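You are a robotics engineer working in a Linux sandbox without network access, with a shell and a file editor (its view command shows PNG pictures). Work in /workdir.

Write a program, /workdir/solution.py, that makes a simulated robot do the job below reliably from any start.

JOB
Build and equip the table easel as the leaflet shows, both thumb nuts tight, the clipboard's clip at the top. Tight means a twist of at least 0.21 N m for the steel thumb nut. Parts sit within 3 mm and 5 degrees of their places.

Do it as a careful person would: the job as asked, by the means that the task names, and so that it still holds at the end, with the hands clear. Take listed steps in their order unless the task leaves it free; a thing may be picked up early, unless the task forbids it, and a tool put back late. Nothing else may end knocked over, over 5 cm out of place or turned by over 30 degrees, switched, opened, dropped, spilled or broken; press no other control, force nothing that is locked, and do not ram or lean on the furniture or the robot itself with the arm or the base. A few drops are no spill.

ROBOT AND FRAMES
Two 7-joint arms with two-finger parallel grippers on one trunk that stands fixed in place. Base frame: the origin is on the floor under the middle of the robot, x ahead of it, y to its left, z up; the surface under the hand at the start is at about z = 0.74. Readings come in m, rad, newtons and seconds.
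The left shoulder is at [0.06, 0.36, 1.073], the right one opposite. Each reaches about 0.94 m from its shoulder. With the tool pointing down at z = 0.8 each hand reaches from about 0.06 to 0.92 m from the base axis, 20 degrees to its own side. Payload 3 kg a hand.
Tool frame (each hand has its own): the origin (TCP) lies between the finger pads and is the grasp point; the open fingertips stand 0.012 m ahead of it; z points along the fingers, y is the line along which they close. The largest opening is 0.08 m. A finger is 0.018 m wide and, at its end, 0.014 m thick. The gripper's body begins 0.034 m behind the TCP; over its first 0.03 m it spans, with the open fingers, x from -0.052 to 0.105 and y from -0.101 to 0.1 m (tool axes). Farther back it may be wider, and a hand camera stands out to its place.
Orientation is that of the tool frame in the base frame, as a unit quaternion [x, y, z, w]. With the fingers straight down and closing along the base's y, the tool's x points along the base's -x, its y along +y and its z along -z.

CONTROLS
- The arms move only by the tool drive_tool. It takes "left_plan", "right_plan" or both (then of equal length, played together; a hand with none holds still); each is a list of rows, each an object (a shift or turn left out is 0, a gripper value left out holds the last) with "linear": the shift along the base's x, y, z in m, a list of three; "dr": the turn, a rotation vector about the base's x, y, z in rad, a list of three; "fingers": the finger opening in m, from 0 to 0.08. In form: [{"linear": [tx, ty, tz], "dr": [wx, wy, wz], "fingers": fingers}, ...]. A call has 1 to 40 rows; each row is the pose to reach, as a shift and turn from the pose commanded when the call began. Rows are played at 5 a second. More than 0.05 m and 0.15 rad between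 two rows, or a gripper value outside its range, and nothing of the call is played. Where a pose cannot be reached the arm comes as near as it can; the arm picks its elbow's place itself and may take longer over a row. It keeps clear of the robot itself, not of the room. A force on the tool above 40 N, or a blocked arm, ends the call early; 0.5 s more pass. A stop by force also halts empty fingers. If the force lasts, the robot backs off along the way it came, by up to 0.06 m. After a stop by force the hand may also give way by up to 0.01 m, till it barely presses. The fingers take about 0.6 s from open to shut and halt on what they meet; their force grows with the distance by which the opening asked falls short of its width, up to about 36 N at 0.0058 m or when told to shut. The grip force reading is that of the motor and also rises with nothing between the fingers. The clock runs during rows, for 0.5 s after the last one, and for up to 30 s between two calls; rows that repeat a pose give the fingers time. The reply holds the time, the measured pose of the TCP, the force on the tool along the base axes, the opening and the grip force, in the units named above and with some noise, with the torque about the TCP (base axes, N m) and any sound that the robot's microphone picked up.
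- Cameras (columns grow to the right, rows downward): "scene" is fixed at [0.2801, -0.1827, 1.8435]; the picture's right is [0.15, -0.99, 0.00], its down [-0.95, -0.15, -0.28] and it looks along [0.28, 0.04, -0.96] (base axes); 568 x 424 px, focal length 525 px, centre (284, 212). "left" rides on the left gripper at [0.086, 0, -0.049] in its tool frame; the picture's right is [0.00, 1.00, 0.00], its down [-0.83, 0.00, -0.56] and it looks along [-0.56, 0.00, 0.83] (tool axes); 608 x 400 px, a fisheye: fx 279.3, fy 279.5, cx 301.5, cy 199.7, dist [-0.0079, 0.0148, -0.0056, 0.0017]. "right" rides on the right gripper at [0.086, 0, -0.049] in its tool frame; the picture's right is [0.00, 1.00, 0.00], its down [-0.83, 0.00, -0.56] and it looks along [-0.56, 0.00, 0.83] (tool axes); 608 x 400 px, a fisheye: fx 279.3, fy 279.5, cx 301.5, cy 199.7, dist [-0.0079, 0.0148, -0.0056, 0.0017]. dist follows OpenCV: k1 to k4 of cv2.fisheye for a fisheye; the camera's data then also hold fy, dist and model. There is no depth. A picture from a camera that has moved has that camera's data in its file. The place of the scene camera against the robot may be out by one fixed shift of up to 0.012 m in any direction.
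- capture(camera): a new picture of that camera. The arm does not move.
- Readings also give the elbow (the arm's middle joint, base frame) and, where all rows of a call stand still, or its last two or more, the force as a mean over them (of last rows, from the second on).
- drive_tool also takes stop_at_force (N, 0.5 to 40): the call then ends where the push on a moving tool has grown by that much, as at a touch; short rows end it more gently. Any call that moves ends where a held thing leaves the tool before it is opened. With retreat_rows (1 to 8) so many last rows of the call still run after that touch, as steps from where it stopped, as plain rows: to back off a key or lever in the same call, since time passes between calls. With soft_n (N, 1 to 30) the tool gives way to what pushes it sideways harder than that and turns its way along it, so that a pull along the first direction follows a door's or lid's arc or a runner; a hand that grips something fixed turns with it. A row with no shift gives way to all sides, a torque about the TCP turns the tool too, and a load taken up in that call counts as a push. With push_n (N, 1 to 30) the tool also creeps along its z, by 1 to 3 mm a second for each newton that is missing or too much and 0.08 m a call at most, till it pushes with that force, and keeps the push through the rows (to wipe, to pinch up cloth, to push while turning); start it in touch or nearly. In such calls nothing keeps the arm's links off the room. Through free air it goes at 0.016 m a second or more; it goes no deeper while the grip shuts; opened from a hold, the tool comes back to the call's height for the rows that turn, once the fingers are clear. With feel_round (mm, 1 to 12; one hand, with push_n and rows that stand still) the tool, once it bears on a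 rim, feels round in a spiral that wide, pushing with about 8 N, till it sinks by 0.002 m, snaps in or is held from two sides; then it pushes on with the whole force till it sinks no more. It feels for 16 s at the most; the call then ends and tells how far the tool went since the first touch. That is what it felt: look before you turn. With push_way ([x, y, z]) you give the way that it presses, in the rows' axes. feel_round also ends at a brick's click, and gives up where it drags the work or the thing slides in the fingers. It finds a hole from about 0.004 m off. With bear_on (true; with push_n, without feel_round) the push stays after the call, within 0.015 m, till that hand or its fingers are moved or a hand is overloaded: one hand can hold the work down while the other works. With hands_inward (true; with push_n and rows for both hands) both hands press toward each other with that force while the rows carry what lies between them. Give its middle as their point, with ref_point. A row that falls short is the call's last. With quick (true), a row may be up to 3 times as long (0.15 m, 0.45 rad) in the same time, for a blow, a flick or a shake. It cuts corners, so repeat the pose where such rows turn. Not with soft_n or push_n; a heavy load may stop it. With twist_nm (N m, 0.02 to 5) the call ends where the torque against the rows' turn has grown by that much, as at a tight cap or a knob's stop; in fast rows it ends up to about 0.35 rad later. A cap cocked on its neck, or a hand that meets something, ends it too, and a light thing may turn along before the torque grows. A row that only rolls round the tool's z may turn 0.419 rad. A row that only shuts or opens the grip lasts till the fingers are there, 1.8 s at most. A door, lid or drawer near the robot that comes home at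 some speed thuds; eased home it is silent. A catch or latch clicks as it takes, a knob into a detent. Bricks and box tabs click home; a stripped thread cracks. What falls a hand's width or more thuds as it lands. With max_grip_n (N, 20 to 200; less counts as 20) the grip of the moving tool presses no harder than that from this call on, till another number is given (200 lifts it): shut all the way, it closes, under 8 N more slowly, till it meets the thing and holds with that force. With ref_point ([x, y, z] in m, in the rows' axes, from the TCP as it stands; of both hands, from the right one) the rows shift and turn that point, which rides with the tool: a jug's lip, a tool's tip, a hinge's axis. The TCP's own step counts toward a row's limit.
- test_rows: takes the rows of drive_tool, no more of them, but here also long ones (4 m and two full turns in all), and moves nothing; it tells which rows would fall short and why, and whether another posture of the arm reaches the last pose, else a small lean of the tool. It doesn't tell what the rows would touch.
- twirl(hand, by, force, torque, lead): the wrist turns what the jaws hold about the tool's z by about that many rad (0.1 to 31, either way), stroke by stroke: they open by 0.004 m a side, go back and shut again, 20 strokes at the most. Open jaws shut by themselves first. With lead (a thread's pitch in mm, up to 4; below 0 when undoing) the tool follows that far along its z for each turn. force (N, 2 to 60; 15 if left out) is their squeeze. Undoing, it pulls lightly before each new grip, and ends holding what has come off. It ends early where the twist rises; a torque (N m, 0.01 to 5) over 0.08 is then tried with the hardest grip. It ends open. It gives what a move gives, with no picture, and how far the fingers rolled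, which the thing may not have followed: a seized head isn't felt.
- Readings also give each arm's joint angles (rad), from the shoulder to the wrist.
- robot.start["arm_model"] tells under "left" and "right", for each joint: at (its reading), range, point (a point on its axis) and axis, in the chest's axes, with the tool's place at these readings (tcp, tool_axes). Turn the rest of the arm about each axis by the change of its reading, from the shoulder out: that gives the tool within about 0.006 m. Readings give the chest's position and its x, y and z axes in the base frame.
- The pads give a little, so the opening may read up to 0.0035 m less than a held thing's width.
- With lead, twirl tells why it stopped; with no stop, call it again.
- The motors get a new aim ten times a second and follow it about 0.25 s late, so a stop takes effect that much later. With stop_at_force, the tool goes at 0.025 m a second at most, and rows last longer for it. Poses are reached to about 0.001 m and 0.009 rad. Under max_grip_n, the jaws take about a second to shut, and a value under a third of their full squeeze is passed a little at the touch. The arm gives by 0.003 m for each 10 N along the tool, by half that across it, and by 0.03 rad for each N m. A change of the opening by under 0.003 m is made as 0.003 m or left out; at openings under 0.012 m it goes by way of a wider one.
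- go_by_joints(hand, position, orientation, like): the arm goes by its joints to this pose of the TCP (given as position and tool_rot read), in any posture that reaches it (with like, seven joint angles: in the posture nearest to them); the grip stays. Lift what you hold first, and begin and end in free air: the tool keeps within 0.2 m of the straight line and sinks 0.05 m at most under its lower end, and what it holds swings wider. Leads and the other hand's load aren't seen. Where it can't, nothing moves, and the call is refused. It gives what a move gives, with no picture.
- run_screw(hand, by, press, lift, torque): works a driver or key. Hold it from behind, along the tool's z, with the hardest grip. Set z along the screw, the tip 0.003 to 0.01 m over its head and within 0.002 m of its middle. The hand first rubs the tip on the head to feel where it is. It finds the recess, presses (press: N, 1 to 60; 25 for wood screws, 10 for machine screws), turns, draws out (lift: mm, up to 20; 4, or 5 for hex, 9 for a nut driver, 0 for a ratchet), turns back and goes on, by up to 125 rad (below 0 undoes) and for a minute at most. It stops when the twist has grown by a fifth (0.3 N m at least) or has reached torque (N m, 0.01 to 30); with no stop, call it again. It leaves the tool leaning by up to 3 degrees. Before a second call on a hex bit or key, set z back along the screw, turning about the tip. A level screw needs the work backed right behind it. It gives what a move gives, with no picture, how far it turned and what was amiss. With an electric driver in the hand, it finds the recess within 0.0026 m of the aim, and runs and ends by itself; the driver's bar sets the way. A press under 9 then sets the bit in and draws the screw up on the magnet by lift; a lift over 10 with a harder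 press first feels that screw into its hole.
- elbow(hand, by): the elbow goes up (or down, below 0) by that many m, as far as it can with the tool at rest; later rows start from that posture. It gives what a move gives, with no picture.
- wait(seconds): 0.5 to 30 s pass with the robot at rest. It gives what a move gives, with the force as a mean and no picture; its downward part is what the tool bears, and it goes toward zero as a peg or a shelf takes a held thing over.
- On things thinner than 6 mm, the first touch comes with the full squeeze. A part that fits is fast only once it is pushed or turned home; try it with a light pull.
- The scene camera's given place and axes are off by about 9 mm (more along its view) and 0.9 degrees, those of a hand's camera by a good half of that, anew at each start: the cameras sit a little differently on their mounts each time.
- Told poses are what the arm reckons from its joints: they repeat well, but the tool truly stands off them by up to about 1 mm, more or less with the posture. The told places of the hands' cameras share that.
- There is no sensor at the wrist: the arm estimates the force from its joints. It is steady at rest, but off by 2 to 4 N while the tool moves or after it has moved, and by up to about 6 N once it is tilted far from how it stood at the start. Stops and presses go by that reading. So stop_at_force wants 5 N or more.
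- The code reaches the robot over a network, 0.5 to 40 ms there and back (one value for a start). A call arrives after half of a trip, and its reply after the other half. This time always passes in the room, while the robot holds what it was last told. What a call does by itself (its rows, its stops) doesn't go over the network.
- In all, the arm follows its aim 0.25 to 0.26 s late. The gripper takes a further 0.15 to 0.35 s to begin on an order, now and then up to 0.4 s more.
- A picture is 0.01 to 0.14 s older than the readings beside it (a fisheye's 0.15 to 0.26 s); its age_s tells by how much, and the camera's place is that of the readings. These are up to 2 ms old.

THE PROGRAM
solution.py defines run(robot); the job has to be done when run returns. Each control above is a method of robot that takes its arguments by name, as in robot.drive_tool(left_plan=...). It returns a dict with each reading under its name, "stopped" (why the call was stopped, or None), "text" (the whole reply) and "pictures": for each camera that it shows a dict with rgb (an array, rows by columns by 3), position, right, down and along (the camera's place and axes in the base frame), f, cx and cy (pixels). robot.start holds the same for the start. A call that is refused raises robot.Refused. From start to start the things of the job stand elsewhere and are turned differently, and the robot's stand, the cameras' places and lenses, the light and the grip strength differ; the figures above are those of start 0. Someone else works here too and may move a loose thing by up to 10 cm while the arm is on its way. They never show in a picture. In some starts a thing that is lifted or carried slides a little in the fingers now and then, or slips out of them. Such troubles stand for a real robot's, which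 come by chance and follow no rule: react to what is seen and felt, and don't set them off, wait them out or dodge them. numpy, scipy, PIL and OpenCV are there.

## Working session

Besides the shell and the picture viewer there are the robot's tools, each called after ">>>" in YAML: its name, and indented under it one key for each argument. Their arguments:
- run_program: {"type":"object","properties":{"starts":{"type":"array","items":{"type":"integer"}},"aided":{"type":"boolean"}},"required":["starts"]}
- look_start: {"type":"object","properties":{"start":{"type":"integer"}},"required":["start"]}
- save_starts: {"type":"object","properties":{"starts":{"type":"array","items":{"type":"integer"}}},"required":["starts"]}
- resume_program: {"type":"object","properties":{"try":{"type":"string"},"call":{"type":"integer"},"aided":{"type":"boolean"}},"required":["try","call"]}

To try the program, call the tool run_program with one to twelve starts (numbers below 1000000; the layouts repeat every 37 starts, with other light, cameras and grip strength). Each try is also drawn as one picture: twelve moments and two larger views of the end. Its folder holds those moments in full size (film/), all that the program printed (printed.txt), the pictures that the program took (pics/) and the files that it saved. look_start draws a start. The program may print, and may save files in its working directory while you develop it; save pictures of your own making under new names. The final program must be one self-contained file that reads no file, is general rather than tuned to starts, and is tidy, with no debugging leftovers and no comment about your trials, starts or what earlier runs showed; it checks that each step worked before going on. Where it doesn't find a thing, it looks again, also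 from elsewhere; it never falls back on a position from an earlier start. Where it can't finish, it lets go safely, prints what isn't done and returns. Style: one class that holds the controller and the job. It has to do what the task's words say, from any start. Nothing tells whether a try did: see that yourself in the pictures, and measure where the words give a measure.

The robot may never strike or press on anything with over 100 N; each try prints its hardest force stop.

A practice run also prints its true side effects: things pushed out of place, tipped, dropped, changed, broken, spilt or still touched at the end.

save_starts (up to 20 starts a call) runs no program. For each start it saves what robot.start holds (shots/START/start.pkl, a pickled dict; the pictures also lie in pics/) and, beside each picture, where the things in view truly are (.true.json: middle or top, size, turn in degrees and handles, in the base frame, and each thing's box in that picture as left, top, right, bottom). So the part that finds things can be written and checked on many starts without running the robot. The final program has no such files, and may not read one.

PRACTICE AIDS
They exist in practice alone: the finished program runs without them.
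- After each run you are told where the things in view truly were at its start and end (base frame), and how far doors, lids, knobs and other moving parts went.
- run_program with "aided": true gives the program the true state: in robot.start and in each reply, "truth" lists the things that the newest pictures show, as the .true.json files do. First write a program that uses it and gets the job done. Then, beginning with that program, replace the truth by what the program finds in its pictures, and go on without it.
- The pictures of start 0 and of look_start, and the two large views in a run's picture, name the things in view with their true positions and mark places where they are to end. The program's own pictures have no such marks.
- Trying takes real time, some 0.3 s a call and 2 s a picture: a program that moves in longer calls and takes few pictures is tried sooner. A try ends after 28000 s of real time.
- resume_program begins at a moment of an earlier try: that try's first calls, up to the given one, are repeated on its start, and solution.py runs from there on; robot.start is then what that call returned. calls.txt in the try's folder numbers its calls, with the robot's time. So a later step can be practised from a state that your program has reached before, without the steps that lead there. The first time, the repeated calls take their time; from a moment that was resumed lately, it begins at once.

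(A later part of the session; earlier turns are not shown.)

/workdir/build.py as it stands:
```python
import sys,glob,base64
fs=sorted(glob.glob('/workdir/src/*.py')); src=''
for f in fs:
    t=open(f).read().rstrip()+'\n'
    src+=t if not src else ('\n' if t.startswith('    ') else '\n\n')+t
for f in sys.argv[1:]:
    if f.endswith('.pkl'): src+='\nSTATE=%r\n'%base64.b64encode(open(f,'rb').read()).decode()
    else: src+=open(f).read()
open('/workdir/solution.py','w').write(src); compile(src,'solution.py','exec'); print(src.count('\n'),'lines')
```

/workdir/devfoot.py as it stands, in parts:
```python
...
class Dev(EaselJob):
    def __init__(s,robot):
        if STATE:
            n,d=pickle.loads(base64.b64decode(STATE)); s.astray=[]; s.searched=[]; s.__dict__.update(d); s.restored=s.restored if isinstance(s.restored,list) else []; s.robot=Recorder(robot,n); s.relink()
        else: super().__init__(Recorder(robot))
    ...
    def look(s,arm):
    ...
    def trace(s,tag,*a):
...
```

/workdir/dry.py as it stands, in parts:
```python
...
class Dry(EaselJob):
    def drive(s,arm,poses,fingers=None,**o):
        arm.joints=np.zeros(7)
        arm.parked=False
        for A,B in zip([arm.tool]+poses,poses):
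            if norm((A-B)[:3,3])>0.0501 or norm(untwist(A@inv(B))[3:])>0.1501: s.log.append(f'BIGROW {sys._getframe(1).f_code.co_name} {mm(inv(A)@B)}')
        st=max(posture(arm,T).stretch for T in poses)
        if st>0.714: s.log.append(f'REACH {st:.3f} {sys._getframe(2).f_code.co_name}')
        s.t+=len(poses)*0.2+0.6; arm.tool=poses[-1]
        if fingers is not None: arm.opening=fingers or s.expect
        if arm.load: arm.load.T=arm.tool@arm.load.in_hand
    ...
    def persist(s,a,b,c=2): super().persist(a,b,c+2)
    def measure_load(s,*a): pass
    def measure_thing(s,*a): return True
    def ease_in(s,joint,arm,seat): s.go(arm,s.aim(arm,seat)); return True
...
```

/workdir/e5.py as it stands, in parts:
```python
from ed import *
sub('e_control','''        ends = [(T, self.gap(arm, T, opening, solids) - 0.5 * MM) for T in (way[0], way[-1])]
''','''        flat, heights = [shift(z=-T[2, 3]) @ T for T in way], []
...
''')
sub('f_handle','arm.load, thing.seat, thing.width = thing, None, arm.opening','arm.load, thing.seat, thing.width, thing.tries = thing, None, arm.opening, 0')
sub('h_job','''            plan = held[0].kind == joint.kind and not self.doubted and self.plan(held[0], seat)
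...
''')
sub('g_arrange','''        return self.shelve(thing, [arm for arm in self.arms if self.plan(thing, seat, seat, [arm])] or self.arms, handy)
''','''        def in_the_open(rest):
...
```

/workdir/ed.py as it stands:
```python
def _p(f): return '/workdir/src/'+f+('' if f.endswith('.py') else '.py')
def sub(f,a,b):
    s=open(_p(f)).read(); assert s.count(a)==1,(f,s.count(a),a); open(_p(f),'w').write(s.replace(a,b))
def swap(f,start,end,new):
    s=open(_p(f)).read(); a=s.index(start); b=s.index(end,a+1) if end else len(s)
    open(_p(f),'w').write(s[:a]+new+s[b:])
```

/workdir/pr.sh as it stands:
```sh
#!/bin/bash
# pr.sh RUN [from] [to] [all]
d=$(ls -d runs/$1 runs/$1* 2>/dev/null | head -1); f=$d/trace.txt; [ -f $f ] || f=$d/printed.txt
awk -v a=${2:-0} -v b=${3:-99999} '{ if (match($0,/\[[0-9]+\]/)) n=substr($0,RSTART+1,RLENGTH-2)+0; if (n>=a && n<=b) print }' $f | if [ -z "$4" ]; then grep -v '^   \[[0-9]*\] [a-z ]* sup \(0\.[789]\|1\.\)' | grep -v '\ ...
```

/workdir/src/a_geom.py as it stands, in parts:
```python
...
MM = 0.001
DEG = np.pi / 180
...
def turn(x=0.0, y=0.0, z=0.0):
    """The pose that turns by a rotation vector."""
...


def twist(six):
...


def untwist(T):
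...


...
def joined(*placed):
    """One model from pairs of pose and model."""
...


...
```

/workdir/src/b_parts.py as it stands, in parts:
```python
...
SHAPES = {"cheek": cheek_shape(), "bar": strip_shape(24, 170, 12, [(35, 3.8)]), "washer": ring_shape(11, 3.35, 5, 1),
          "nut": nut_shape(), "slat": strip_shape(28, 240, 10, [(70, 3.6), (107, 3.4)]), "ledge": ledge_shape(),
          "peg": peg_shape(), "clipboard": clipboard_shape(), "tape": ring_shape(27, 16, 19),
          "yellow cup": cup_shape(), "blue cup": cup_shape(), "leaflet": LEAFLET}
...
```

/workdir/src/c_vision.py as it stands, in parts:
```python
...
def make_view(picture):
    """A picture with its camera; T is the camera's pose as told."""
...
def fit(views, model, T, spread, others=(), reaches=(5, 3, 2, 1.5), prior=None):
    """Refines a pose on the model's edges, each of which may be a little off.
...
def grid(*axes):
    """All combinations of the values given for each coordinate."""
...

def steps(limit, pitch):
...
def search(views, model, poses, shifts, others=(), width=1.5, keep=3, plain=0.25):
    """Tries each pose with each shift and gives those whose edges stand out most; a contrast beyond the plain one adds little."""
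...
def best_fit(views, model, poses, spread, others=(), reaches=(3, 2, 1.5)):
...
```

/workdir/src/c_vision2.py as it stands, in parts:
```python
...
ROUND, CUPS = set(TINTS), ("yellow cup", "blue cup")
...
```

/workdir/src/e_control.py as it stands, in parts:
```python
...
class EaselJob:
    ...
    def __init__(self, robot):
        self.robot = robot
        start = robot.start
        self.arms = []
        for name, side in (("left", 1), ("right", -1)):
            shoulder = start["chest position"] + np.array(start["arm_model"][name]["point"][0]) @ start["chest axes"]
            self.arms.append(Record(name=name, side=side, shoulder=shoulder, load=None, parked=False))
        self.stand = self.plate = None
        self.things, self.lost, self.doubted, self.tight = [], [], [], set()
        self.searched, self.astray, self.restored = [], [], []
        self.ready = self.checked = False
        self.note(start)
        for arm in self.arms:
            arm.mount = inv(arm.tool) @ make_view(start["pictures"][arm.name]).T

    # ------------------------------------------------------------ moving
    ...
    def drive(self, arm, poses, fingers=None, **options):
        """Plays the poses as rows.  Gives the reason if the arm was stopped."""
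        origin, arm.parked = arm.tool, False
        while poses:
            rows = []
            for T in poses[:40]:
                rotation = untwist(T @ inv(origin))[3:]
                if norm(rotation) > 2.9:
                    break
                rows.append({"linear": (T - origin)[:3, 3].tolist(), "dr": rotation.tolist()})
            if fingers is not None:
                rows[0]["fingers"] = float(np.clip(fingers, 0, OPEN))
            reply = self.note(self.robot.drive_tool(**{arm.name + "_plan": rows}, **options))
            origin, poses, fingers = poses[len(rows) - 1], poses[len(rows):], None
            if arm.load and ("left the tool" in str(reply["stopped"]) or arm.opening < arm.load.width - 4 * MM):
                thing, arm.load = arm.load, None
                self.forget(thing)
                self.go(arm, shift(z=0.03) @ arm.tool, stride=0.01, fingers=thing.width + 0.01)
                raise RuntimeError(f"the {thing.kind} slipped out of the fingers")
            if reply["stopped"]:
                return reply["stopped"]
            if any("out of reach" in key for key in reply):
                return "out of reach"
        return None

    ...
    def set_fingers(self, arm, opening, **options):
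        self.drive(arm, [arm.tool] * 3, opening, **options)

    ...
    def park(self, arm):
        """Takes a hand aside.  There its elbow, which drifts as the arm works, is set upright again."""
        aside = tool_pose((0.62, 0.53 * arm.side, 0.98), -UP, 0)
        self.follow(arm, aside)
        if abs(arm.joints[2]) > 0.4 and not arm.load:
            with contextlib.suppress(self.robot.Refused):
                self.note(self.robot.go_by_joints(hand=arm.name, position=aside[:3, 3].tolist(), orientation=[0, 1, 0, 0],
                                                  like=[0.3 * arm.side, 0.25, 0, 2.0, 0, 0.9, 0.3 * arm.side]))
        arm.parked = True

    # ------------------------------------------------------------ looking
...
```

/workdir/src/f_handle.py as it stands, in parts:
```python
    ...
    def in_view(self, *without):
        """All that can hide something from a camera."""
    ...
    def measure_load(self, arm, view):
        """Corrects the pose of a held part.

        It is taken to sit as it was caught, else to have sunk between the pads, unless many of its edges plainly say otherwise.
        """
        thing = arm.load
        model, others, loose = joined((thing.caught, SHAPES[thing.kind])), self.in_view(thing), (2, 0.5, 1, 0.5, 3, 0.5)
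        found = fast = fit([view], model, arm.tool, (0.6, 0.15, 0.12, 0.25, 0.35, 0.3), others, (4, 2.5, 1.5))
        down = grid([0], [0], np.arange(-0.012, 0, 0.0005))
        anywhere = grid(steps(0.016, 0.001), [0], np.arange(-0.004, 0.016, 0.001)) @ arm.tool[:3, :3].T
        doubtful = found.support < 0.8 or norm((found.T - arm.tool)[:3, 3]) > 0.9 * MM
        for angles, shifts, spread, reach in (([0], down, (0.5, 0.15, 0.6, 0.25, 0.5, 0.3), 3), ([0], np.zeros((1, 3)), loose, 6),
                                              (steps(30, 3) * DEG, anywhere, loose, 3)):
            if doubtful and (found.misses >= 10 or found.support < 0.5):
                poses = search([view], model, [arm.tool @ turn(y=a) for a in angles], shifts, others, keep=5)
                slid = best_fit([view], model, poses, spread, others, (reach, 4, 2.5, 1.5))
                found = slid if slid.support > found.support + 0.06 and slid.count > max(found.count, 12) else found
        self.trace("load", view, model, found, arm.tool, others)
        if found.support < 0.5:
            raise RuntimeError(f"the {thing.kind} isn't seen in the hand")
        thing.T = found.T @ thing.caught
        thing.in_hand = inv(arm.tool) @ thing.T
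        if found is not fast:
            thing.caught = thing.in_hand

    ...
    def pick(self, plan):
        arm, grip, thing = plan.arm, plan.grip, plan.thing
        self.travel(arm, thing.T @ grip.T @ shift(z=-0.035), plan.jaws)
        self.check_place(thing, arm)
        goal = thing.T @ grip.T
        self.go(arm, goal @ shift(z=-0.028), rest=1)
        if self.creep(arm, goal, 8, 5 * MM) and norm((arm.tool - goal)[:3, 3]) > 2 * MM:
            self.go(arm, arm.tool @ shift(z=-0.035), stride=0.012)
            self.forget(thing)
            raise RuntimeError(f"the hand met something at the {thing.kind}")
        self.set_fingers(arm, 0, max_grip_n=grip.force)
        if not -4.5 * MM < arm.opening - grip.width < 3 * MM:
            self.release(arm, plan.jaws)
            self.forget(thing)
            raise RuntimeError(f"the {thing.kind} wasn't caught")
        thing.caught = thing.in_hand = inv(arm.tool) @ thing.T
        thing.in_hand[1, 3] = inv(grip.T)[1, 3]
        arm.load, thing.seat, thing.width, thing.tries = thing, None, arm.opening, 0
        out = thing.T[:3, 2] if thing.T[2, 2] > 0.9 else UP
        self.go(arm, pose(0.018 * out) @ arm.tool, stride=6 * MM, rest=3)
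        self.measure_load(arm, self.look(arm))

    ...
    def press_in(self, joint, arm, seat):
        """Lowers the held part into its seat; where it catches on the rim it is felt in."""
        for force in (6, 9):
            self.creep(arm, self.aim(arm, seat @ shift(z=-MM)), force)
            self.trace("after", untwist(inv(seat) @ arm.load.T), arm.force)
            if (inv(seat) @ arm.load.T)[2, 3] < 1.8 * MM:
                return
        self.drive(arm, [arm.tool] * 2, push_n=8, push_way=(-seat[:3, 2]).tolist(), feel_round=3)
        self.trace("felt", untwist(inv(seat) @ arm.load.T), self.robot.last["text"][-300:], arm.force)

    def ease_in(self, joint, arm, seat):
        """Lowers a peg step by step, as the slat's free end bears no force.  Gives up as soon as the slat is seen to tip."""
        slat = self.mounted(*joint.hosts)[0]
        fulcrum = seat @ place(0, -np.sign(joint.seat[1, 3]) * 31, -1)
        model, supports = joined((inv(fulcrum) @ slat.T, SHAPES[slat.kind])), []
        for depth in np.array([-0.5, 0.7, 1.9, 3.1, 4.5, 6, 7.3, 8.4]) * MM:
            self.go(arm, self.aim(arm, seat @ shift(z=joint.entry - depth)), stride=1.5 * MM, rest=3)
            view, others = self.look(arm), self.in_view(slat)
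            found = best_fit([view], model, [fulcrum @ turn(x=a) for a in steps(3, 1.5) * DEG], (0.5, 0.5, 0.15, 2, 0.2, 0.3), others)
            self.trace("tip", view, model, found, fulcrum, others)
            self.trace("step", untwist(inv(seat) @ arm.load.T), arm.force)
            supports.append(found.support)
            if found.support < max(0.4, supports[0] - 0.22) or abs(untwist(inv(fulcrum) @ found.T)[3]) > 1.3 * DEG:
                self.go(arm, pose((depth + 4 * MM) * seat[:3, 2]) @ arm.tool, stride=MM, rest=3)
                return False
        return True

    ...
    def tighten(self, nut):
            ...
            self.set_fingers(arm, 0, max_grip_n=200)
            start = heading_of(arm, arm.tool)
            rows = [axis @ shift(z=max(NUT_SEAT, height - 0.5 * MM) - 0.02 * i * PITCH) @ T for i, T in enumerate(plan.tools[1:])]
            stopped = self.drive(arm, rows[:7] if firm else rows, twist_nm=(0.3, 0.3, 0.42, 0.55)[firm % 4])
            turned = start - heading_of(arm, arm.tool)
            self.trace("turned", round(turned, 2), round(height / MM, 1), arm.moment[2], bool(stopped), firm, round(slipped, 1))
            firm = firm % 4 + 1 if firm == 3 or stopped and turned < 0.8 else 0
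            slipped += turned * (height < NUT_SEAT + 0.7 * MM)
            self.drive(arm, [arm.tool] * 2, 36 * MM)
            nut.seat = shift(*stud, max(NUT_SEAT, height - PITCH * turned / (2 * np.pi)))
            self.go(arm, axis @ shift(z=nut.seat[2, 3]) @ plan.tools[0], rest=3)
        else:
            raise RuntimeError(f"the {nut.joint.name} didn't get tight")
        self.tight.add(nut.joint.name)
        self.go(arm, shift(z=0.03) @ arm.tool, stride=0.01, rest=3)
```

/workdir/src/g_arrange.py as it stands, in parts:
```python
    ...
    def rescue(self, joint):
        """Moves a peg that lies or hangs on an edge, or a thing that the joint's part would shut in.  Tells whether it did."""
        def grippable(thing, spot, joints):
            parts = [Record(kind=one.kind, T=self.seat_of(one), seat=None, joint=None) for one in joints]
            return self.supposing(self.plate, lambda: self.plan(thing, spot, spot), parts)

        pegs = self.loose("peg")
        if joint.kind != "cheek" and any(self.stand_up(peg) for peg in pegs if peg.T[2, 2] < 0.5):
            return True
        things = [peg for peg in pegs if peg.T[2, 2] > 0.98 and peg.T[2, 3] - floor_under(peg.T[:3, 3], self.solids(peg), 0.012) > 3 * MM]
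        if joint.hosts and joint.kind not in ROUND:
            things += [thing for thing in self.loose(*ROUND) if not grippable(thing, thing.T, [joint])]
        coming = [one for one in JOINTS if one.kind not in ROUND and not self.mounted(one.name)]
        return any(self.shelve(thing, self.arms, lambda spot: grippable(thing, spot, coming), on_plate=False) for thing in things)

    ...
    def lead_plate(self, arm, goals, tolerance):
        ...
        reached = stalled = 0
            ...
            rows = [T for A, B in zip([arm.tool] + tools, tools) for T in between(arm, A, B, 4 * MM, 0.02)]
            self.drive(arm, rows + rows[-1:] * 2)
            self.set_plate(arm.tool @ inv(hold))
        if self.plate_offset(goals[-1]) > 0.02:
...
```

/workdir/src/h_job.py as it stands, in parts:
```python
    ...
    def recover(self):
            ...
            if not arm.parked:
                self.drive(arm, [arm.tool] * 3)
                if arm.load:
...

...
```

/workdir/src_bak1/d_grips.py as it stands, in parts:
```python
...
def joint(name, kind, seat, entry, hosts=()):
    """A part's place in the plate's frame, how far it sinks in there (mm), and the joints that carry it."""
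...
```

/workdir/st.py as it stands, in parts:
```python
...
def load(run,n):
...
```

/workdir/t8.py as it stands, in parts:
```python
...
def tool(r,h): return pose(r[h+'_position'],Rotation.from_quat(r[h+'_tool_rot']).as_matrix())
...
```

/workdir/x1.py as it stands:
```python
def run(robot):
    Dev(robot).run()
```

```bash
cd /workdir; grep -n "def twist" -A8 src/a_geom.py; grep -n "def untwist" -A5 src/a_geom.py; cat > e9.py <<'EOF'
from ed import *
swap('f_handle','    def measure_load','    def measure_thing','''    def measure_load(self, arm, view, fresh=False):
        """Corrects the pose of a held part.

        One picture can't tell a shift sideways from one downward.  A part that is fresh in the fingers may be
        a little off sideways; else it is taken to have sunk between the pads, unless many edges plainly say otherwise.
        """
        thing = arm.load
        frame = arm.tool @ turn(y=np.arctan2(-arm.tool[2, 0], -arm.tool[2, 2]))
        model, others = joined((inv(frame) @ thing.T, SHAPES[thing.kind])), self.in_view(thing)
        caught, sunk, loose = (0.6, 0.15, 0.12, 0.25, 0.35, 0.3), (0.15, 0.15, 1, 0.25, 0.35, 0.3), (2, 0.5, 1, 0.5, 3, 0.5)
        for spread in [caught] * fresh + [sunk]:
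            found = fit([view], model, frame, spread, others, (4, 2.5, 1.5))
            if norm((found.T - frame)[:3, 3]) < 1.3 * MM:
                break
        down = grid([0], [0], np.arange(0.001, 0.012, 0.0005))
        anywhere = grid(steps(0.016, 0.001), [0], np.arange(-0.004, 0.016, 0.001))
        doubtful = found.support < 0.8 or norm((found.T - frame)[:3, 3]) > 0.9 * MM
        for angles, shifts, spread, reach, misses in (([0], down, sunk, 3, 6), ([0], np.zeros((1, 3)), loose, 6, 10),
                                                      (steps(30, 3) * DEG, anywhere, loose, 3, 10)):
            if doubtful and (found.misses >= misses or found.support < 0.5):
                poses = search([view], model, [frame @ turn(y=a) for a in angles], shifts @ frame[:3, :3].T, others, keep=5)
                slid = best_fit([view], model, poses, spread, others, (reach, 4, 2.5, 1.5))
                found = slid if slid.support > found.support + 0.06 and slid.count > max(found.count, 12) else found
        self.trace("load", view, model, found, frame, others)
        if found.support < 0.5:
            raise RuntimeError(f"the {thing.kind} isn't seen in the hand")
        thing.T = found.T @ inv(frame) @ thing.T
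        thing.in_hand = inv(arm.tool) @ thing.T

''')
sub('f_handle','thing.caught = thing.in_hand = inv','thing.in_hand = inv')
sub('f_handle','''stride=6 * MM, rest=3)
        self.measure_load(arm, self.look(arm))''','''stride=6 * MM, rest=3)
        self.measure_load(arm, self.look(arm), fresh=True)''')
# commanded pose
sub('e_control','''        """Plays the poses as rows.  Gives the reason if the arm was stopped."""
        origin, arm.parked = arm.tool, False
''','''        """Plays the poses as rows.  Gives the reason if the arm was stopped.

        Rows count from the pose last commanded.  The readings scatter about that, so they correct it only a little at a time.
        """
        arm.parked = False
''')
sub('e_control','untwist(T @ inv(origin))[3:]','untwist(T @ inv(arm.aimed))[3:]')
sub('e_control','(T - origin)[:3, 3].tolist()','(T - arm.aimed)[:3, 3].tolist()')
sub('e_control','''            origin, poses, fingers = poses[len(rows) - 1], poses[len(rows):], None
''','''            last, poses, fingers = poses[len(rows) - 1], poses[len(rows):], None
            lag = untwist(inv(last) @ arm.tool)
            cut_short = reply["stopped"] or "push_n" in options or norm(lag[:3]) > 2.5 * MM
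            arm.aimed = last if poses and not reply["stopped"] else arm.tool if cut_short else last @ twist(lag / 4)
''')
sub('e_control','self.drive(arm, [arm.tool] * 3, opening, **options)','self.drive(arm, [arm.aimed] * 3, opening, **options)')
sub('e_control','''            arm.mount = inv(arm.tool) @ make_view(start["pictures"][arm.name]).T
''','''            arm.aimed, arm.mount = arm.tool, inv(arm.tool) @ make_view(start["pictures"][arm.name]).T
''')
sub('e_control','''0.9, 0.3 * arm.side]))
''','''0.9, 0.3 * arm.side]))
                arm.aimed = arm.tool
''')
sub('h_job','self.drive(arm, [arm.tool] * 3)','self.drive(arm, [arm.aimed] * 3)')
sub('f_handle','self.drive(arm, [arm.tool] * 2, push_n','self.drive(arm, [arm.aimed] * 2, push_n')
sub('f_handle','self.drive(arm, [arm.tool] * 2, 36 * MM)','self.drive(arm, [arm.aimed] * 2, 36 * MM)')
# ease_in
sub('f_handle','Gives up as soon as the slat is seen to tip.','Gives up as soon as the hand lags or the slat tips.')
sub('f_handle','[-0.5, 0.7, 1.9, 3.1, 4.5, 6, 7.3, 8.4]','[-0.6, 0.4, 1.4, 2.4, 3.6, 4.9, 6.2, 7.4, 8.4]')
sub('f_handle','''            if found.support < max(0.4, supports[0] - 0.22) or abs(untwist(inv(fulcrum) @ found.T)[3]) > 1.3 * DEG:
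''','''            lags = depth < 8 * MM and (inv(seat) @ arm.load.T)[2, 3] > joint.entry - depth + MM
            if lags or found.support < max(0.4, supports[0] - 0.22) or abs(untwist(inv(fulcrum) @ found.T)[3]) > 1.3 * DEG:
''')
sub('g_arrange','''        if joint.hosts and joint.kind not in ROUND:
''','''        if joint.kind == "slat":
            things += [peg for peg in pegs if (peg.T - self.plate)[2, 3] > 0.025]
        if joint.hosts and joint.kind not in ROUND:
''')
sub('g_arrange','''"""Moves a peg that lies or hangs on an edge, or a thing that the joint's part would shut in.  Tells whether it did."""''','''"""Moves a peg that lies, hangs on an edge or rides on a loose slat, or a thing that the joint's part would shut in.

        Tells whether it did.
        """''')
EOF
python e9.py; sed -i 's/s.robot=Recorder(robot,n); s.relink()/s.robot=Recorder(robot,n); s.relink(); [setattr(a,"aimed",getattr(a,"aimed",a.tool)) for a in s.arms]/' devfoot.py; sed -i 's/arm.tool=poses\[-1\]/arm.aimed=arm.tool=poses[-1]/; s/def measure_load(s,\*a)/def measure_load(s,*a,**k)/' dry.py;  python build.py devfoot.py x1.py runs/029_start62/state_612.pkl
```

```text
43:def twist(six):
44-    return shift(*six[:3]) @ turn(*six[3:])
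45-
46-
47-def untwist(T):
48-    return np.r_[T[:3, 3], Rotation.from_matrix(T[:3, :3]).as_rotvec()]
49-
50-
51-def apply(T, points):
47:def untwist(T):
48-    return np.r_[T[:3, 3], Rotation.from_matrix(T[:3, :3]).as_rotvec()]
49-
50-
51-def apply(T, points):
52-    return np.asarray(points) @ T[:3, :3].T + T[:3, 3]
2270 lines
```

>>> resume_program:
  try: "029_start62"
  call: 612
  aided: true

```text
start 62: the program ran to its end; ended at 1662 s after 211 calls; force stops 0; side effects: none; picture: runs/030_start62/film.png
truly, at the start (base frame, m): black clamp bar middle [0.745, 0.15, 0.765], turned -90.0 degrees; lipped easel ledge middle [0.93, 0.15, 0.773], turned -90.0 degrees; easel cheek middle [0.74, -0.485, 0.802], turned 180.0 degrees; easel slat middle [0.805, 0.15, 0.764], turned -90.0 degrees; red stop peg middle [0.817, -0.367, 0.763], turned -114.0 degrees; nylon washer middle [0.767, 0.069, 0.751], turned -178.0 degrees; blue water cup middle [0.628, 0.276, 0.772], turned 75.0 degrees; easel cheek middle [0.67, -0.485, 0.802], turned 180.0 degrees; easel slat middle [0.866, 0.15, 0.764], turned -90.0 degrees; red stop peg middle [0.636, -0.372, 0.763], turned 24.0 degrees; nylon washer middle [0.672, -0.044, 0.751], turned 53.0 degrees; yellow water cup middle [0.662, 0.178, 0.772], turned -104.0 degrees; green low-tack tape middle [0.665, 0.06, 0.758], turned -90.0 degrees; sketch clipboard middle [0.87, -0.485, 0.771], turned -90.0 degrees; steel thumb nut middle [0.655, -0.135, 0.757], turned -90.0 degrees; steel thumb nut middle [0.607, -0.18, 0.752], turned 105.0 degrees
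truly, at the end (base frame, m): black clamp bar middle [0.928, -0.128, 0.787], turned -90.0 degrees; lipped easel ledge middle [0.735, -0.128, 0.809], turned -90.0 degrees; easel cheek middle [0.835, -0.058, 0.802], turned -90.0 degrees; easel slat middle [0.798, -0.128, 0.823], turned -90.0 degrees; red stop peg middle [0.856, -0.235, 0.855], turned -110.0 degrees; blue water cup middle [0.748, -0.292, 0.776], turned 90.0 degrees; easel cheek middle [0.835, -0.198, 0.801], turned -90.0 degrees; easel slat middle [0.86, -0.128, 0.845], turned 90.0 degrees; red stop peg middle [0.856, -0.022, 0.855], turned -48.0 degrees; nylon washer middle [0.928, -0.163, 0.795], turned -83.0 degrees; yellow water cup middle [0.824, -0.292, 0.776], turned -104.0 degrees; green low-tack tape middle [0.906, -0.292, 0.774], turned -98.0 degrees; sketch clipboard middle [0.791, -0.129, 0.838], turned -90.0 degrees; steel thumb nut middle [0.928, -0.163, 0.806], turned -4.0 degrees; steel thumb nut middle [0.928, -0.093, 0.806], turned 48.0 degrees
The easel is built and equipped.
```

```bash
cd /workdir; ./pr.sh 030_start62 | uniq | cut -c1-130| head -70; python build.py devfoot.py x1.py
```

```text
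 [628] step [ 0.21 0.13 9.69 0.13 -0.1 0.11] [-2.4 0. -0.2]
 [630] step [ 0.07 -0. 8.37 0.13 -0.1 0.11] [-1.3 0.3 -0.5]
 [632] step [ 0.15 0.62 7.17 0.13 -0.1 0.11] [-1. -0.1 -0.4]
 [634] step [ 0.35 0.21 6.24 0.13 -0.1 0.11] [-0.9 -0.1 0. ]
 [636] step [-0.39 -0.27 4.92 -0.16 0.19 -0.15] [ 0.9 0.8 -0.9]
 [638] step [-0.32 -0. 3.65 -0.16 0.19 -0.15] [-0.1 0.2 -1.6]
 [640] step [ 0.31 -0.37 2.87 -0.16 0.19 -0.15] [ 0. 1.1 -0.6]
 [642] step [ 0.35 0.1 1.52 -0.16 0.19 -0.15] [-0.8 1.5 -1.4]
 [644] step [ 0.17 -0.17 0.68 -0.16 0.19 -0.15] [-1.3 1.3 -0.7]
== [647] t=1350 cpu=8 left peg TRUE d=[ 1.6 0.1 -0.2] tilt 20 vs 20
 [660] step [ 0.37 -0.33 9.42 0.17 -0.01 0.07] [-0.7 0.5 -0.3]
 [662] step [ 0. 0.67 8.39 0.16 -0.03 0. ] [-0.4 0. 0. ]
 [664] step [-0.35 -0.43 7.45 0.17 -0.01 0.07] [-1. 0.3 1. ]
 [666] step [ 0.32 0.86 6.04 0.16 -0.03 0. ] [-1.1 -0.2 0.2]
 [668] step [-0.19 -0.24 5.38 -0.09 -0.14 -0.12] [-1.1 0.3 -0.4]
 [670] step [-0.15 -0.24 4.31 -0.09 -0.14 -0.12] [-0.7 0.3 -0.2]
 [672] step [ 0.33 -0.21 2.96 -0.25 -0.16 -0.09] [-0.4 0.6 0.1]
 [674] step [ 0.05 -0.21 2.21 -0.25 -0.16 -0.09] [-0.1 0.6 0.4]
 [676] step [ 0.33 -0.39 0.72 -0.18 -0.07 -0.1 ] [ 0. -0.2 -0.2]
== [679] t=1386 cpu=13 right peg TRUE d=[ 0.8 0.7 -0.7] tilt 20 vs 20
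 [679] drag clipboard right [-0.03 0. 0. ] [-25. 0. 18.7 0. -12. 0. ]
 [686] shelve clipboard right [-120. -355. 0. 0. 0. -0.] [ 58.2 0. 24.48 0. -18. 0. ]
== [720] t=1463 cpu=23 clipboard TRUE d=[ 1. 0.4 -0.9] tilt 20 vs 20
 [720] way 12 [-35. -55. 0. 0. 0. -2.5]
 [720] handle right [ -40. -164. 4.64 15.69 -15.69 89. ] 0.066
 [726] plate [-0.3 1.34 0.3 -0.13 -0.01 0.01] 0.0241 [-0.1 -4.2 1.6] [ 0.2 0.41 -0.11]
 [728] plate [ -9.6 -10.24 0.28 -0.18 0.03 0.06] 0.0241 [4. 1.7 1. ] [ 0.19 0.27 -0.24]
 [730] plate [-12.58 -24.82 0.43 -0.12 -0.08 0.77] 0.0241 [2.2 2.1 1.5] [0.38 0.28 0.28]
 [732] plate [-18.71 -41.25 0.4 -0.1 0.1 -0.37] 0.0241 [4.5 2.6 0.3] [ 0.26 0.34 -0.13]
 [734] plate [-32.97 -56.6 0.41 -0.06 0.06 -2.81] 0.0241 [6.1 1.2 1.2] [ 0.41 -0.07 -0.14]
== [737] t=1486 cpu=27 slid
== [754] t=1535 cpu=43 tape TRUE d=[-0.4 -0. 0.6] tilt 0 vs 0
 [754] way 12 [0. 0. 0. 0. 0. 0.]
 [754] handle right [ -40. -164. 4.64 15.69 -15.69 89. ] 0.066
 [760] plate [-32.63 -55.26 0.42 -0.07 -0.02 -3.09] 0.0241 [-1.5 -4.3 2.7] [ 0.12 0.18 -0.04]
 [762] plate [-21.63 -41.23 0.13 -0.13 -0.03 0.39] 0.0241 [-3.4 -6.3 1.2] [ 0.06 0.2 -0.11]
 [764] plate [-10.24 -25.85 0.3 -0.13 -0.03 0.17] 0.0241 [-1.9 -4.4 0.7] [-0.07 -0.42 0.1 ]
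 [766] plate [ -6.81 -11.13 0.32 -0.11 -0.09 -0.28] 0.0241 [-0.3 -5.5 0.6] [ 0.05 -0.25 -0.19]
 [768] plate [-1.41 -0.89 0.35 -0.14 -0.03 0.16] 0.0241 [-5.5 -7.3 2.5] [ 0.18 -0.11 0. ]
 [770] plate [-1.46 -0.86 0.29 -0.11 0.05 0.21] 0.0241 [-5.1 -7.2 3.5] [0.09 0.3 0.02]
 [772] plate [-1.29 -0.7 0.32 -0.11 0.06 0.18] 0.0241 [-4.9 -7.6 2.8] [0.09 0.37 0.01]
 [774] plate [-1.11 -0.74 0.45 -0.11 -0.1 0.18] 0.0241 [-5.2 -7. 1.7] [ 0.05 -0.29 -0.1 ]
 [776] plate [-0.75 -0.25 0.47 -0.11 -0.11 0.16] 0.0241 [-5.2 -7.4 4.2] [0.09 0.39 0.04]
 [778] plate [-0.56 -0.15 0.51 -0.11 -0.1 0.17] 0.0241 [-5.4 -7.4 4.3] [0.09 0.38 0.05]
== [781] t=1563 cpu=45 slid
 [793] easel sup 0.69 n 326 d [-0.05 0.05 0.17 -0.02 0.01 0.02] 
== [798] t=1604 cpu=55 yellow cup TRUE d=[ 0.2 -0.3 -0.1] tilt 0 vs 0
== [815] t=1643 cpu=62 blue cup TRUE d=[-0. -0.5 0.1] tilt 0 vs 0
 [819] recover
 [821] recover
The easel is built and equipped.
2268 lines
```

```bash
cd /workdir; cat > e9.py <<'EOF'
from ed import *
sub('g_arrange','''            self.drive(arm, rows + rows[-1:] * 2)
''','''            arm.aimed = arm.tool    # so the rows keep the push by which the arm has given
            self.drive(arm, rows + rows[-1:] * 2)
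''')
EOF
python e9.py; python build.py devfoot.py x1.py
```

```text
2269 lines
```

>>> run_program:
  starts: [58,88,50,39,42,44]
  aided: true

```text
start 58: the program ran to its end; ended at 688 s after 346 calls; force stops 0; side effects: none; picture: runs/031_start58/film.png
truly, at the start (base frame, m): black clamp bar middle [0.745, 0.3, 0.765], turned -90.0 degrees; lipped easel ledge middle [0.93, 0.3, 0.773], turned -90.0 degrees; easel cheek middle [0.74, -0.335, 0.802], turned -180.0 degrees; easel slat middle [0.805, 0.3, 0.764], turned -90.0 degrees; red stop peg middle [0.676, -0.16, 0.763], turned 125.0 degrees; nylon washer middle [0.64, 0.113, 0.751], turned -31.0 degrees; blue water cup middle [0.628, 0.412, 0.772], turned 131.0 degrees; easel cheek middle [0.67, -0.335, 0.802], turned -180.0 degrees; easel slat middle [0.866, 0.3, 0.764], turned -90.0 degrees; red stop peg middle [0.773, -0.242, 0.763], turned 11.0 degrees; nylon washer middle [0.655, 0.075, 0.751], turned -90.0 degrees; yellow water cup middle [0.65, 0.311, 0.772], turned 102.0 degrees; green low-tack tape middle [0.651, 0.201, 0.758], turned -111.0 degrees; sketch clipboard middle [0.87, -0.335, 0.771], turned -90.0 degrees; steel thumb nut middle [0.655, 0.015, 0.757], turned -90.0 degrees; steel thumb nut middle [0.616, -0.117, 0.757], turned -154.0 degrees
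truly, at the end (base frame, m): black clamp bar middle [0.758, 0.128, 0.787], turned -30.0 degrees; lipped easel ledge middle [0.93, 0.3, 0.773], turned -90.0 degrees; easel cheek middle [0.651, 0.082, 0.802], turned -30.0 degrees; easel slat middle [0.805, 0.3, 0.764], turned -90.0 degrees; red stop peg middle [0.676, -0.16, 0.763], turned 125.0 degrees; nylon washer middle [0.666, 0.007, 0.767], turned -79.0 degrees; blue water cup middle [0.628, 0.412, 0.772], turned 131.0 degrees; easel cheek middle [0.771, 0.011, 0.802], turned -30.0 degrees; easel slat middle [0.866, 0.3, 0.764], turned -90.0 degrees; red stop peg middle [0.624, -0.079, 0.763], turned 10.0 degrees; nylon washer middle [0.622, -0.015, 0.767], turned -31.0 degrees; yellow water cup middle [0.65, 0.311, 0.772], turned 102.0 degrees; green low-tack tape middle [0.683, 0.252, 0.758], turned -66.0 degrees; sketch clipboard middle [0.871, -0.335, 0.771], turned -90.0 degrees; steel thumb nut middle [0.581, 0.014, 0.773], turned -32.0 degrees; steel thumb nut middle [0.616, -0.117, 0.757], turned -154.0 degrees
giving up: a step failed too often
not done: left washer, right washer, left nut, right nut, middle slat, top slat, ledge, left peg, right peg, clipboard, tape, yellow cup, blue cup

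start 88: the program ran to its end; ended at 1610 s after 784 calls; force stops 1, the hardest at 40 N; side effects: none; picture: runs/031_start88/film.png
truly, at the start (base frame, m): black clamp bar middle [0.745, 0.15, 0.765], turned -90.0 degrees; lipped easel ledge middle [0.93, 0.15, 0.773], turned -90.0 degrees; easel cheek middle [0.74, -0.485, 0.802], turned -180.0 degrees; easel slat middle [0.805, 0.15, 0.764], turned -90.0 degrees; red stop peg middle [0.673, -0.282, 0.763], turned -62.0 degrees; nylon washer middle [0.72, 0.232, 0.751], turned -27.0 degrees; blue water cup middle [0.624, 0.251, 0.772], turned 171.0 degrees; easel cheek middle [0.67, -0.485, 0.802], turned -180.0 degrees; easel slat middle [0.866, 0.15, 0.764], turned -90.0 degrees; red stop peg middle [0.644, -0.391, 0.763], turned -4.0 degrees; nylon washer middle [0.655, -0.075, 0.751], turned -90.0 degrees; yellow water cup middle [0.665, 0.152, 0.772], turned -90.0 degrees; green low-tack tape middle [0.674, 0.07, 0.758], turned 131.0 degrees; sketch clipboard middle [0.87, -0.485, 0.771], turned -90.0 degrees; steel thumb nut middle [0.655, -0.135, 0.757], turned -90.0 degrees; steel thumb nut middle [0.622, -0.215, 0.757], turned -133.0 degrees
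truly, at the end (base frame, m): black clamp bar middle [0.928, -0.126, 0.787], turned -90.0 degrees; lipped easel ledge middle [0.735, -0.127, 0.809], turned -90.0 degrees; easel cheek middle [0.835, -0.057, 0.802], turned -90.0 degrees; easel slat middle [0.798, -0.127, 0.823], turned -90.0 degrees; red stop peg middle [0.856, -0.02, 0.855], turned -121.0 degrees; nylon washer middle [0.928, -0.161, 0.795], turned 3.0 degrees; blue water cup middle [0.624, 0.251, 0.772], turned 171.0 degrees; easel cheek middle [0.836, -0.197, 0.801], turned -90.0 degrees; easel slat middle [0.86, -0.127, 0.845], turned -90.0 degrees; red stop peg middle [0.694, -0.295, 0.756], turned -12.0 degrees; yellow water cup middle [0.665, 0.152, 0.772], turned -90.0 degrees; green low-tack tape middle [0.646, 0.077, 0.758], turned 131.0 degrees; sketch clipboard middle [0.87, -0.485, 0.771], turned -90.0 degrees; steel thumb nut middle [0.928, -0.162, 0.806], turned 64.0 degrees; steel thumb nut middle [0.928, -0.092, 0.806], turned 154.0 degrees
giving up: a step failed too often
not done: right peg, clipboard, tape, yellow cup, blue cup

start 50: the program ran to its end; ended at 1256 s after 561 calls; force stops 0; side effects: none; picture: runs/031_start50/film.png
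truly, at the start (base frame, m): black clamp bar middle [0.595, 0.2, 0.765], turned -90.0 degrees; lipped easel ledge middle [0.78, 0.2, 0.773], turned -90.0 degrees; easel cheek middle [0.59, -0.435, 0.802], turned -180.0 degrees; easel slat middle [0.655, 0.2, 0.764], turned -90.0 degrees; red stop peg middle [0.524, -0.274, 0.763], turned -16.0 degrees; nylon washer middle [0.505, 0.03, 0.751], turned -90.0 degrees; blue water cup middle [0.481, 0.349, 0.769], turned -59.0 degrees; easel cheek middle [0.52, -0.435, 0.802], turned -180.0 degrees; easel slat middle [0.716, 0.2, 0.764], turned -90.0 degrees; red stop peg middle [0.48, -0.359, 0.763], turned 80.0 degrees; nylon washer middle [0.587, 0.09, 0.751], turned -69.0 degrees; yellow water cup middle [0.491, 0.204, 0.772], turned 167.0 degrees; green low-tack tape middle [0.515, 0.11, 0.758], turned -90.0 degrees; sketch clipboard middle [0.72, -0.435, 0.771], turned -90.0 degrees; steel thumb nut middle [0.487, -0.07, 0.757], turned -152.0 degrees; steel thumb nut middle [0.455, -0.206, 0.75], turned -47.0 degrees
truly, at the end (base frame, m): black clamp bar middle [0.778, -0.078, 0.787], turned -90.0 degrees; lipped easel ledge middle [0.585, -0.078, 0.809], turned -90.0 degrees; easel cheek middle [0.686, -0.008, 0.802], turned -90.0 degrees; easel slat middle [0.711, -0.077, 0.845], turned -90.0 degrees; red stop peg middle [0.706, 0.029, 0.855], turned -16.0 degrees; nylon washer middle [0.779, -0.112, 0.795], turned -60.0 degrees; blue water cup middle [0.597, -0.242, 0.776], turned -147.0 degrees; easel cheek middle [0.686, -0.147, 0.801], turned -90.0 degrees; easel slat middle [0.649, -0.078, 0.823], turned -90.0 degrees; red stop peg middle [0.707, -0.184, 0.854], turned 81.0 degrees; yellow water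 cup middle [0.674, -0.242, 0.776], turned 78.0 degrees; green low-tack tape middle [0.757, -0.241, 0.774], turned -90.0 degrees; sketch clipboard middle [0.642, -0.078, 0.838], turned -90.0 degrees; steel thumb nut middle [0.778, -0.042, 0.806], turned 55.0 degrees; steel thumb nut middle [0.778, -0.112, 0.806], turned -27.0 degrees; yellow painting smock middle [0.889, 0.482, 0.772], its own corners (two of the hem, then the upper outer ends) [[0.884, 0.561, 0.741], [0.894, 0.489, 0.741], [0.791, 0.433, 0.741], [0.966, 0.537, 0.741]], the middle of its top edge [0.867, 0.399, 0.745], 20% lying open
The easel is built and equipped.

start 39: the program ran to its end; ended at 1487 s after 705 calls; force stops 0; side effects: none; picture: runs/031_start39/film.png
truly, at the start (base frame, m): black clamp bar middle [0.695, 0.2, 0.765], turned -90.0 degrees; lipped easel ledge middle [0.88, 0.2, 0.773], turned -90.0 degrees; easel cheek middle [0.69, -0.435, 0.802], turned -180.0 degrees; easel slat middle [0.755, 0.2, 0.764], turned -90.0 degrees; red stop peg middle [0.661, -0.314, 0.763], turned -28.0 degrees; nylon washer middle [0.605, 0.03, 0.751], turned -90.0 degrees; blue water cup middle [0.556, 0.306, 0.77], turned -38.0 degrees; easel cheek middle [0.62, -0.435, 0.802], turned -180.0 degrees; easel slat middle [0.816, 0.2, 0.764], turned -90.0 degrees; red stop peg middle [0.591, -0.378, 0.763], turned 105.0 degrees; nylon washer middle [0.622, -0.047, 0.751], turned 178.0 degrees; yellow water cup middle [0.615, 0.202, 0.772], turned -90.0 degrees; green low-tack tape middle [0.6, 0.098, 0.758], turned -123.0 degrees; sketch clipboard middle [0.82, -0.435, 0.771], turned -90.0 degrees; steel thumb nut middle [0.605, -0.085, 0.757], turned -90.0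 degrees; steel thumb nut middle [0.597, -0.167, 0.757], turned 29.0 degrees
truly, at the end (base frame, m): black clamp bar middle [0.879, -0.077, 0.787], turned -90.0 degrees; lipped easel ledge middle [0.685, -0.078, 0.809], turned -90.0 degrees; easel cheek middle [0.786, -0.007, 0.802], turned -90.0 degrees; easel slat middle [0.749, -0.078, 0.823], turned -90.0 degrees; red stop peg middle [0.807, 0.03, 0.855], turned -61.0 degrees; nylon washer middle [0.879, -0.042, 0.795], turned -152.0 degrees; blue water cup middle [0.698, -0.242, 0.776], turned -35.0 degrees; easel cheek middle [0.785, -0.148, 0.801], turned -90.0 degrees; easel slat middle [0.811, -0.078, 0.845], turned -90.0 degrees; red stop peg middle [0.807, -0.184, 0.855], turned 102.0 degrees; nylon washer middle [0.878, -0.113, 0.795], turned 115.0 degrees; yellow water cup middle [0.773, -0.242, 0.776], turned -75.0 degrees; green low-tack tape middle [0.856, -0.241, 0.774], turned -153.0 degrees; sketch clipboard middle [0.742, -0.077, 0.838], turned -90.0 degrees; steel thumb nut middle [0.879, -0.043, 0.806], turned -179.0 degrees; steel thumb nut middle [0.879, -0.113, 0.806], turned -23.0 degrees
The easel is built and equipped.

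start 42: the program ran to its end; ended at 1424 s after 634 calls; force stops 0; side effects: none; picture: runs/031_start42/film.png
truly, at the start (base frame, m): black clamp bar middle [0.595, 0.25, 0.765], turned -90.0 degrees; lipped easel ledge middle [0.78, 0.25, 0.773], turned -90.0 degrees; easel cheek middle [0.59, -0.385, 0.802], turned -180.0 degrees; easel slat middle [0.655, 0.25, 0.764], turned -90.0 degrees; red stop peg middle [0.47, -0.205, 0.763], turned -12.0 degrees; nylon washer middle [0.538, 0.173, 0.751], turned -107.0 degrees; blue water cup middle [0.516, 0.399, 0.769], turned 81.0 degrees; easel cheek middle [0.52, -0.385, 0.802], turned -180.0 degrees; easel slat middle [0.716, 0.25, 0.764], turned -90.0 degrees; red stop peg middle [0.48, -0.277, 0.763], turned 151.0 degrees; nylon washer middle [0.483, 0.045, 0.751], turned -95.0 degrees; yellow water cup middle [0.515, 0.252, 0.772], turned -90.0 degrees; green low-tack tape middle [0.481, 0.155, 0.758], turned -92.0 degrees; sketch clipboard middle [0.72, -0.385, 0.771], turned -90.0 degrees; steel thumb nut middle [0.505, -0.035, 0.757], turned -90.0 degrees; steel thumb nut middle [0.514, -0.088, 0.757], turned -40.0 degrees
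truly, at the end (base frame, m): black clamp bar middle [0.595, 0.25, 0.765], turned -90.0 degrees; lipped easel ledge middle [0.78, 0.25, 0.773], turned -90.0 degrees; easel cheek middle [0.678, -0.311, 0.77], turned -16.0 degrees; easel slat middle [0.655, 0.25, 0.764], turned -90.0 degrees; red stop peg middle [0.47, -0.205, 0.763], turned -12.0 degrees; nylon washer middle [0.538, 0.173, 0.751], turned -107.0 degrees; blue water cup middle [0.516, 0.4, 0.769], turned 81.0 degrees; easel cheek middle [0.52, -0.385, 0.802], turned -180.0 degrees; easel slat middle [0.716, 0.25, 0.764], turned -90.0 degrees; red stop peg middle [0.48, -0.277, 0.763], turned 151.0 degrees; nylon washer middle [0.483, 0.045, 0.751], turned -95.0 degrees; yellow water cup middle [0.515, 0.252, 0.772], turned -90.0 degrees; green low-tack tape middle [0.481, 0.155, 0.758], turned -92.0 degrees; sketch clipboard middle [0.72, -0.385, 0.771], turned -90.0 degrees; steel thumb nut middle [0.505, -0.035, 0.757], turned -90.0 degrees; steel thumb nut middle [0.514, -0.088, 0.757], turned -40.0 degrees
giving up: a step failed too often
not done: left cheek, right cheek, clamp bar, left washer, right washer, left nut, right nut, middle slat, top slat, ledge, left peg, right peg, clipboard, tape, yellow cup, blue cup

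start 44: the program ran to its end; ended at 1622 s after 820 calls; force stops 0; side effects: none; picture: runs/031_start44/film.png
truly, at the start (base frame, m): black clamp bar middle [0.695, 0.2, 0.765], turned -90.0 degrees; lipped easel ledge middle [0.88, 0.2, 0.773], turned -90.0 degrees; easel cheek middle [0.69, -0.435, 0.802], turned -180.0 degrees; easel slat middle [0.755, 0.2, 0.764], turned -90.0 degrees; red stop peg middle [0.761, -0.303, 0.763], turned -143.0 degrees; nylon washer middle [0.681, 0.103, 0.751], turned -122.0 degrees; blue water cup middle [0.663, 0.349, 0.769], turned 14.0 degrees; easel cheek middle [0.62, -0.435, 0.802], turned -180.0 degrees; easel slat middle [0.816, 0.2, 0.764], turned -90.0 degrees; red stop peg middle [0.574, -0.391, 0.763], turned 84.0 degrees; nylon washer middle [0.58, -0.029, 0.751], turned -64.0 degrees; yellow water cup middle [0.627, 0.209, 0.772], turned -22.0 degrees; green low-tack tape middle [0.615, 0.11, 0.758], turned -90.0 degrees; sketch clipboard middle [0.82, -0.435, 0.771], turned -90.0 degrees; steel thumb nut middle [0.605, -0.085, 0.757], turned -90.0 degrees; steel thumb nut middle [0.588, -0.163, 0.757], turned 58.0 degrees
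truly, at the end (base frame, m): black clamp bar middle [0.879, -0.078, 0.787], turned -91.0 degrees; lipped easel ledge middle [0.685, -0.076, 0.809], turned -90.0 degrees; easel cheek middle [0.786, -0.007, 0.802], turned -90.0 degrees; easel slat middle [0.749, -0.077, 0.823], turned -90.0 degrees; red stop peg middle [0.806, -0.184, 0.854], turned -141.0 degrees; nylon washer middle [0.878, -0.112, 0.795], turned -65.0 degrees; blue water cup middle [0.698, -0.241, 0.776], turned -42.0 degrees; easel cheek middle [0.786, -0.147, 0.801], turned -90.0 degrees; easel slat middle [0.811, -0.078, 0.845], turned -90.0 degrees; red stop peg middle [0.808, 0.029, 0.855], turned 41.0 degrees; yellow water cup middle [0.773, -0.242, 0.776], turned -8.0 degrees; green low-tack tape middle [0.856, -0.241, 0.774], turned -105.0 degrees; sketch clipboard middle [0.742, -0.077, 0.838], turned -90.0 degrees; steel thumb nut middle [0.879, -0.112, 0.806], turned 70.0 degrees; steel thumb nut middle [0.879, -0.042, 0.806], turned 50.0 degrees; yellow painting smock middle [0.989, 0.482, 0.772], its own corners (two of the hem, then the upper outer ends) [[0.984, 0.561, 0.741], [0.994, 0.489, 0.741], [0.891, 0.433, 0.741], [1.066, 0.537, 0.741]], the middle of its top edge [0.967, 0.399, 0.745], 20% lying open
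The easel is built and equipped.
```

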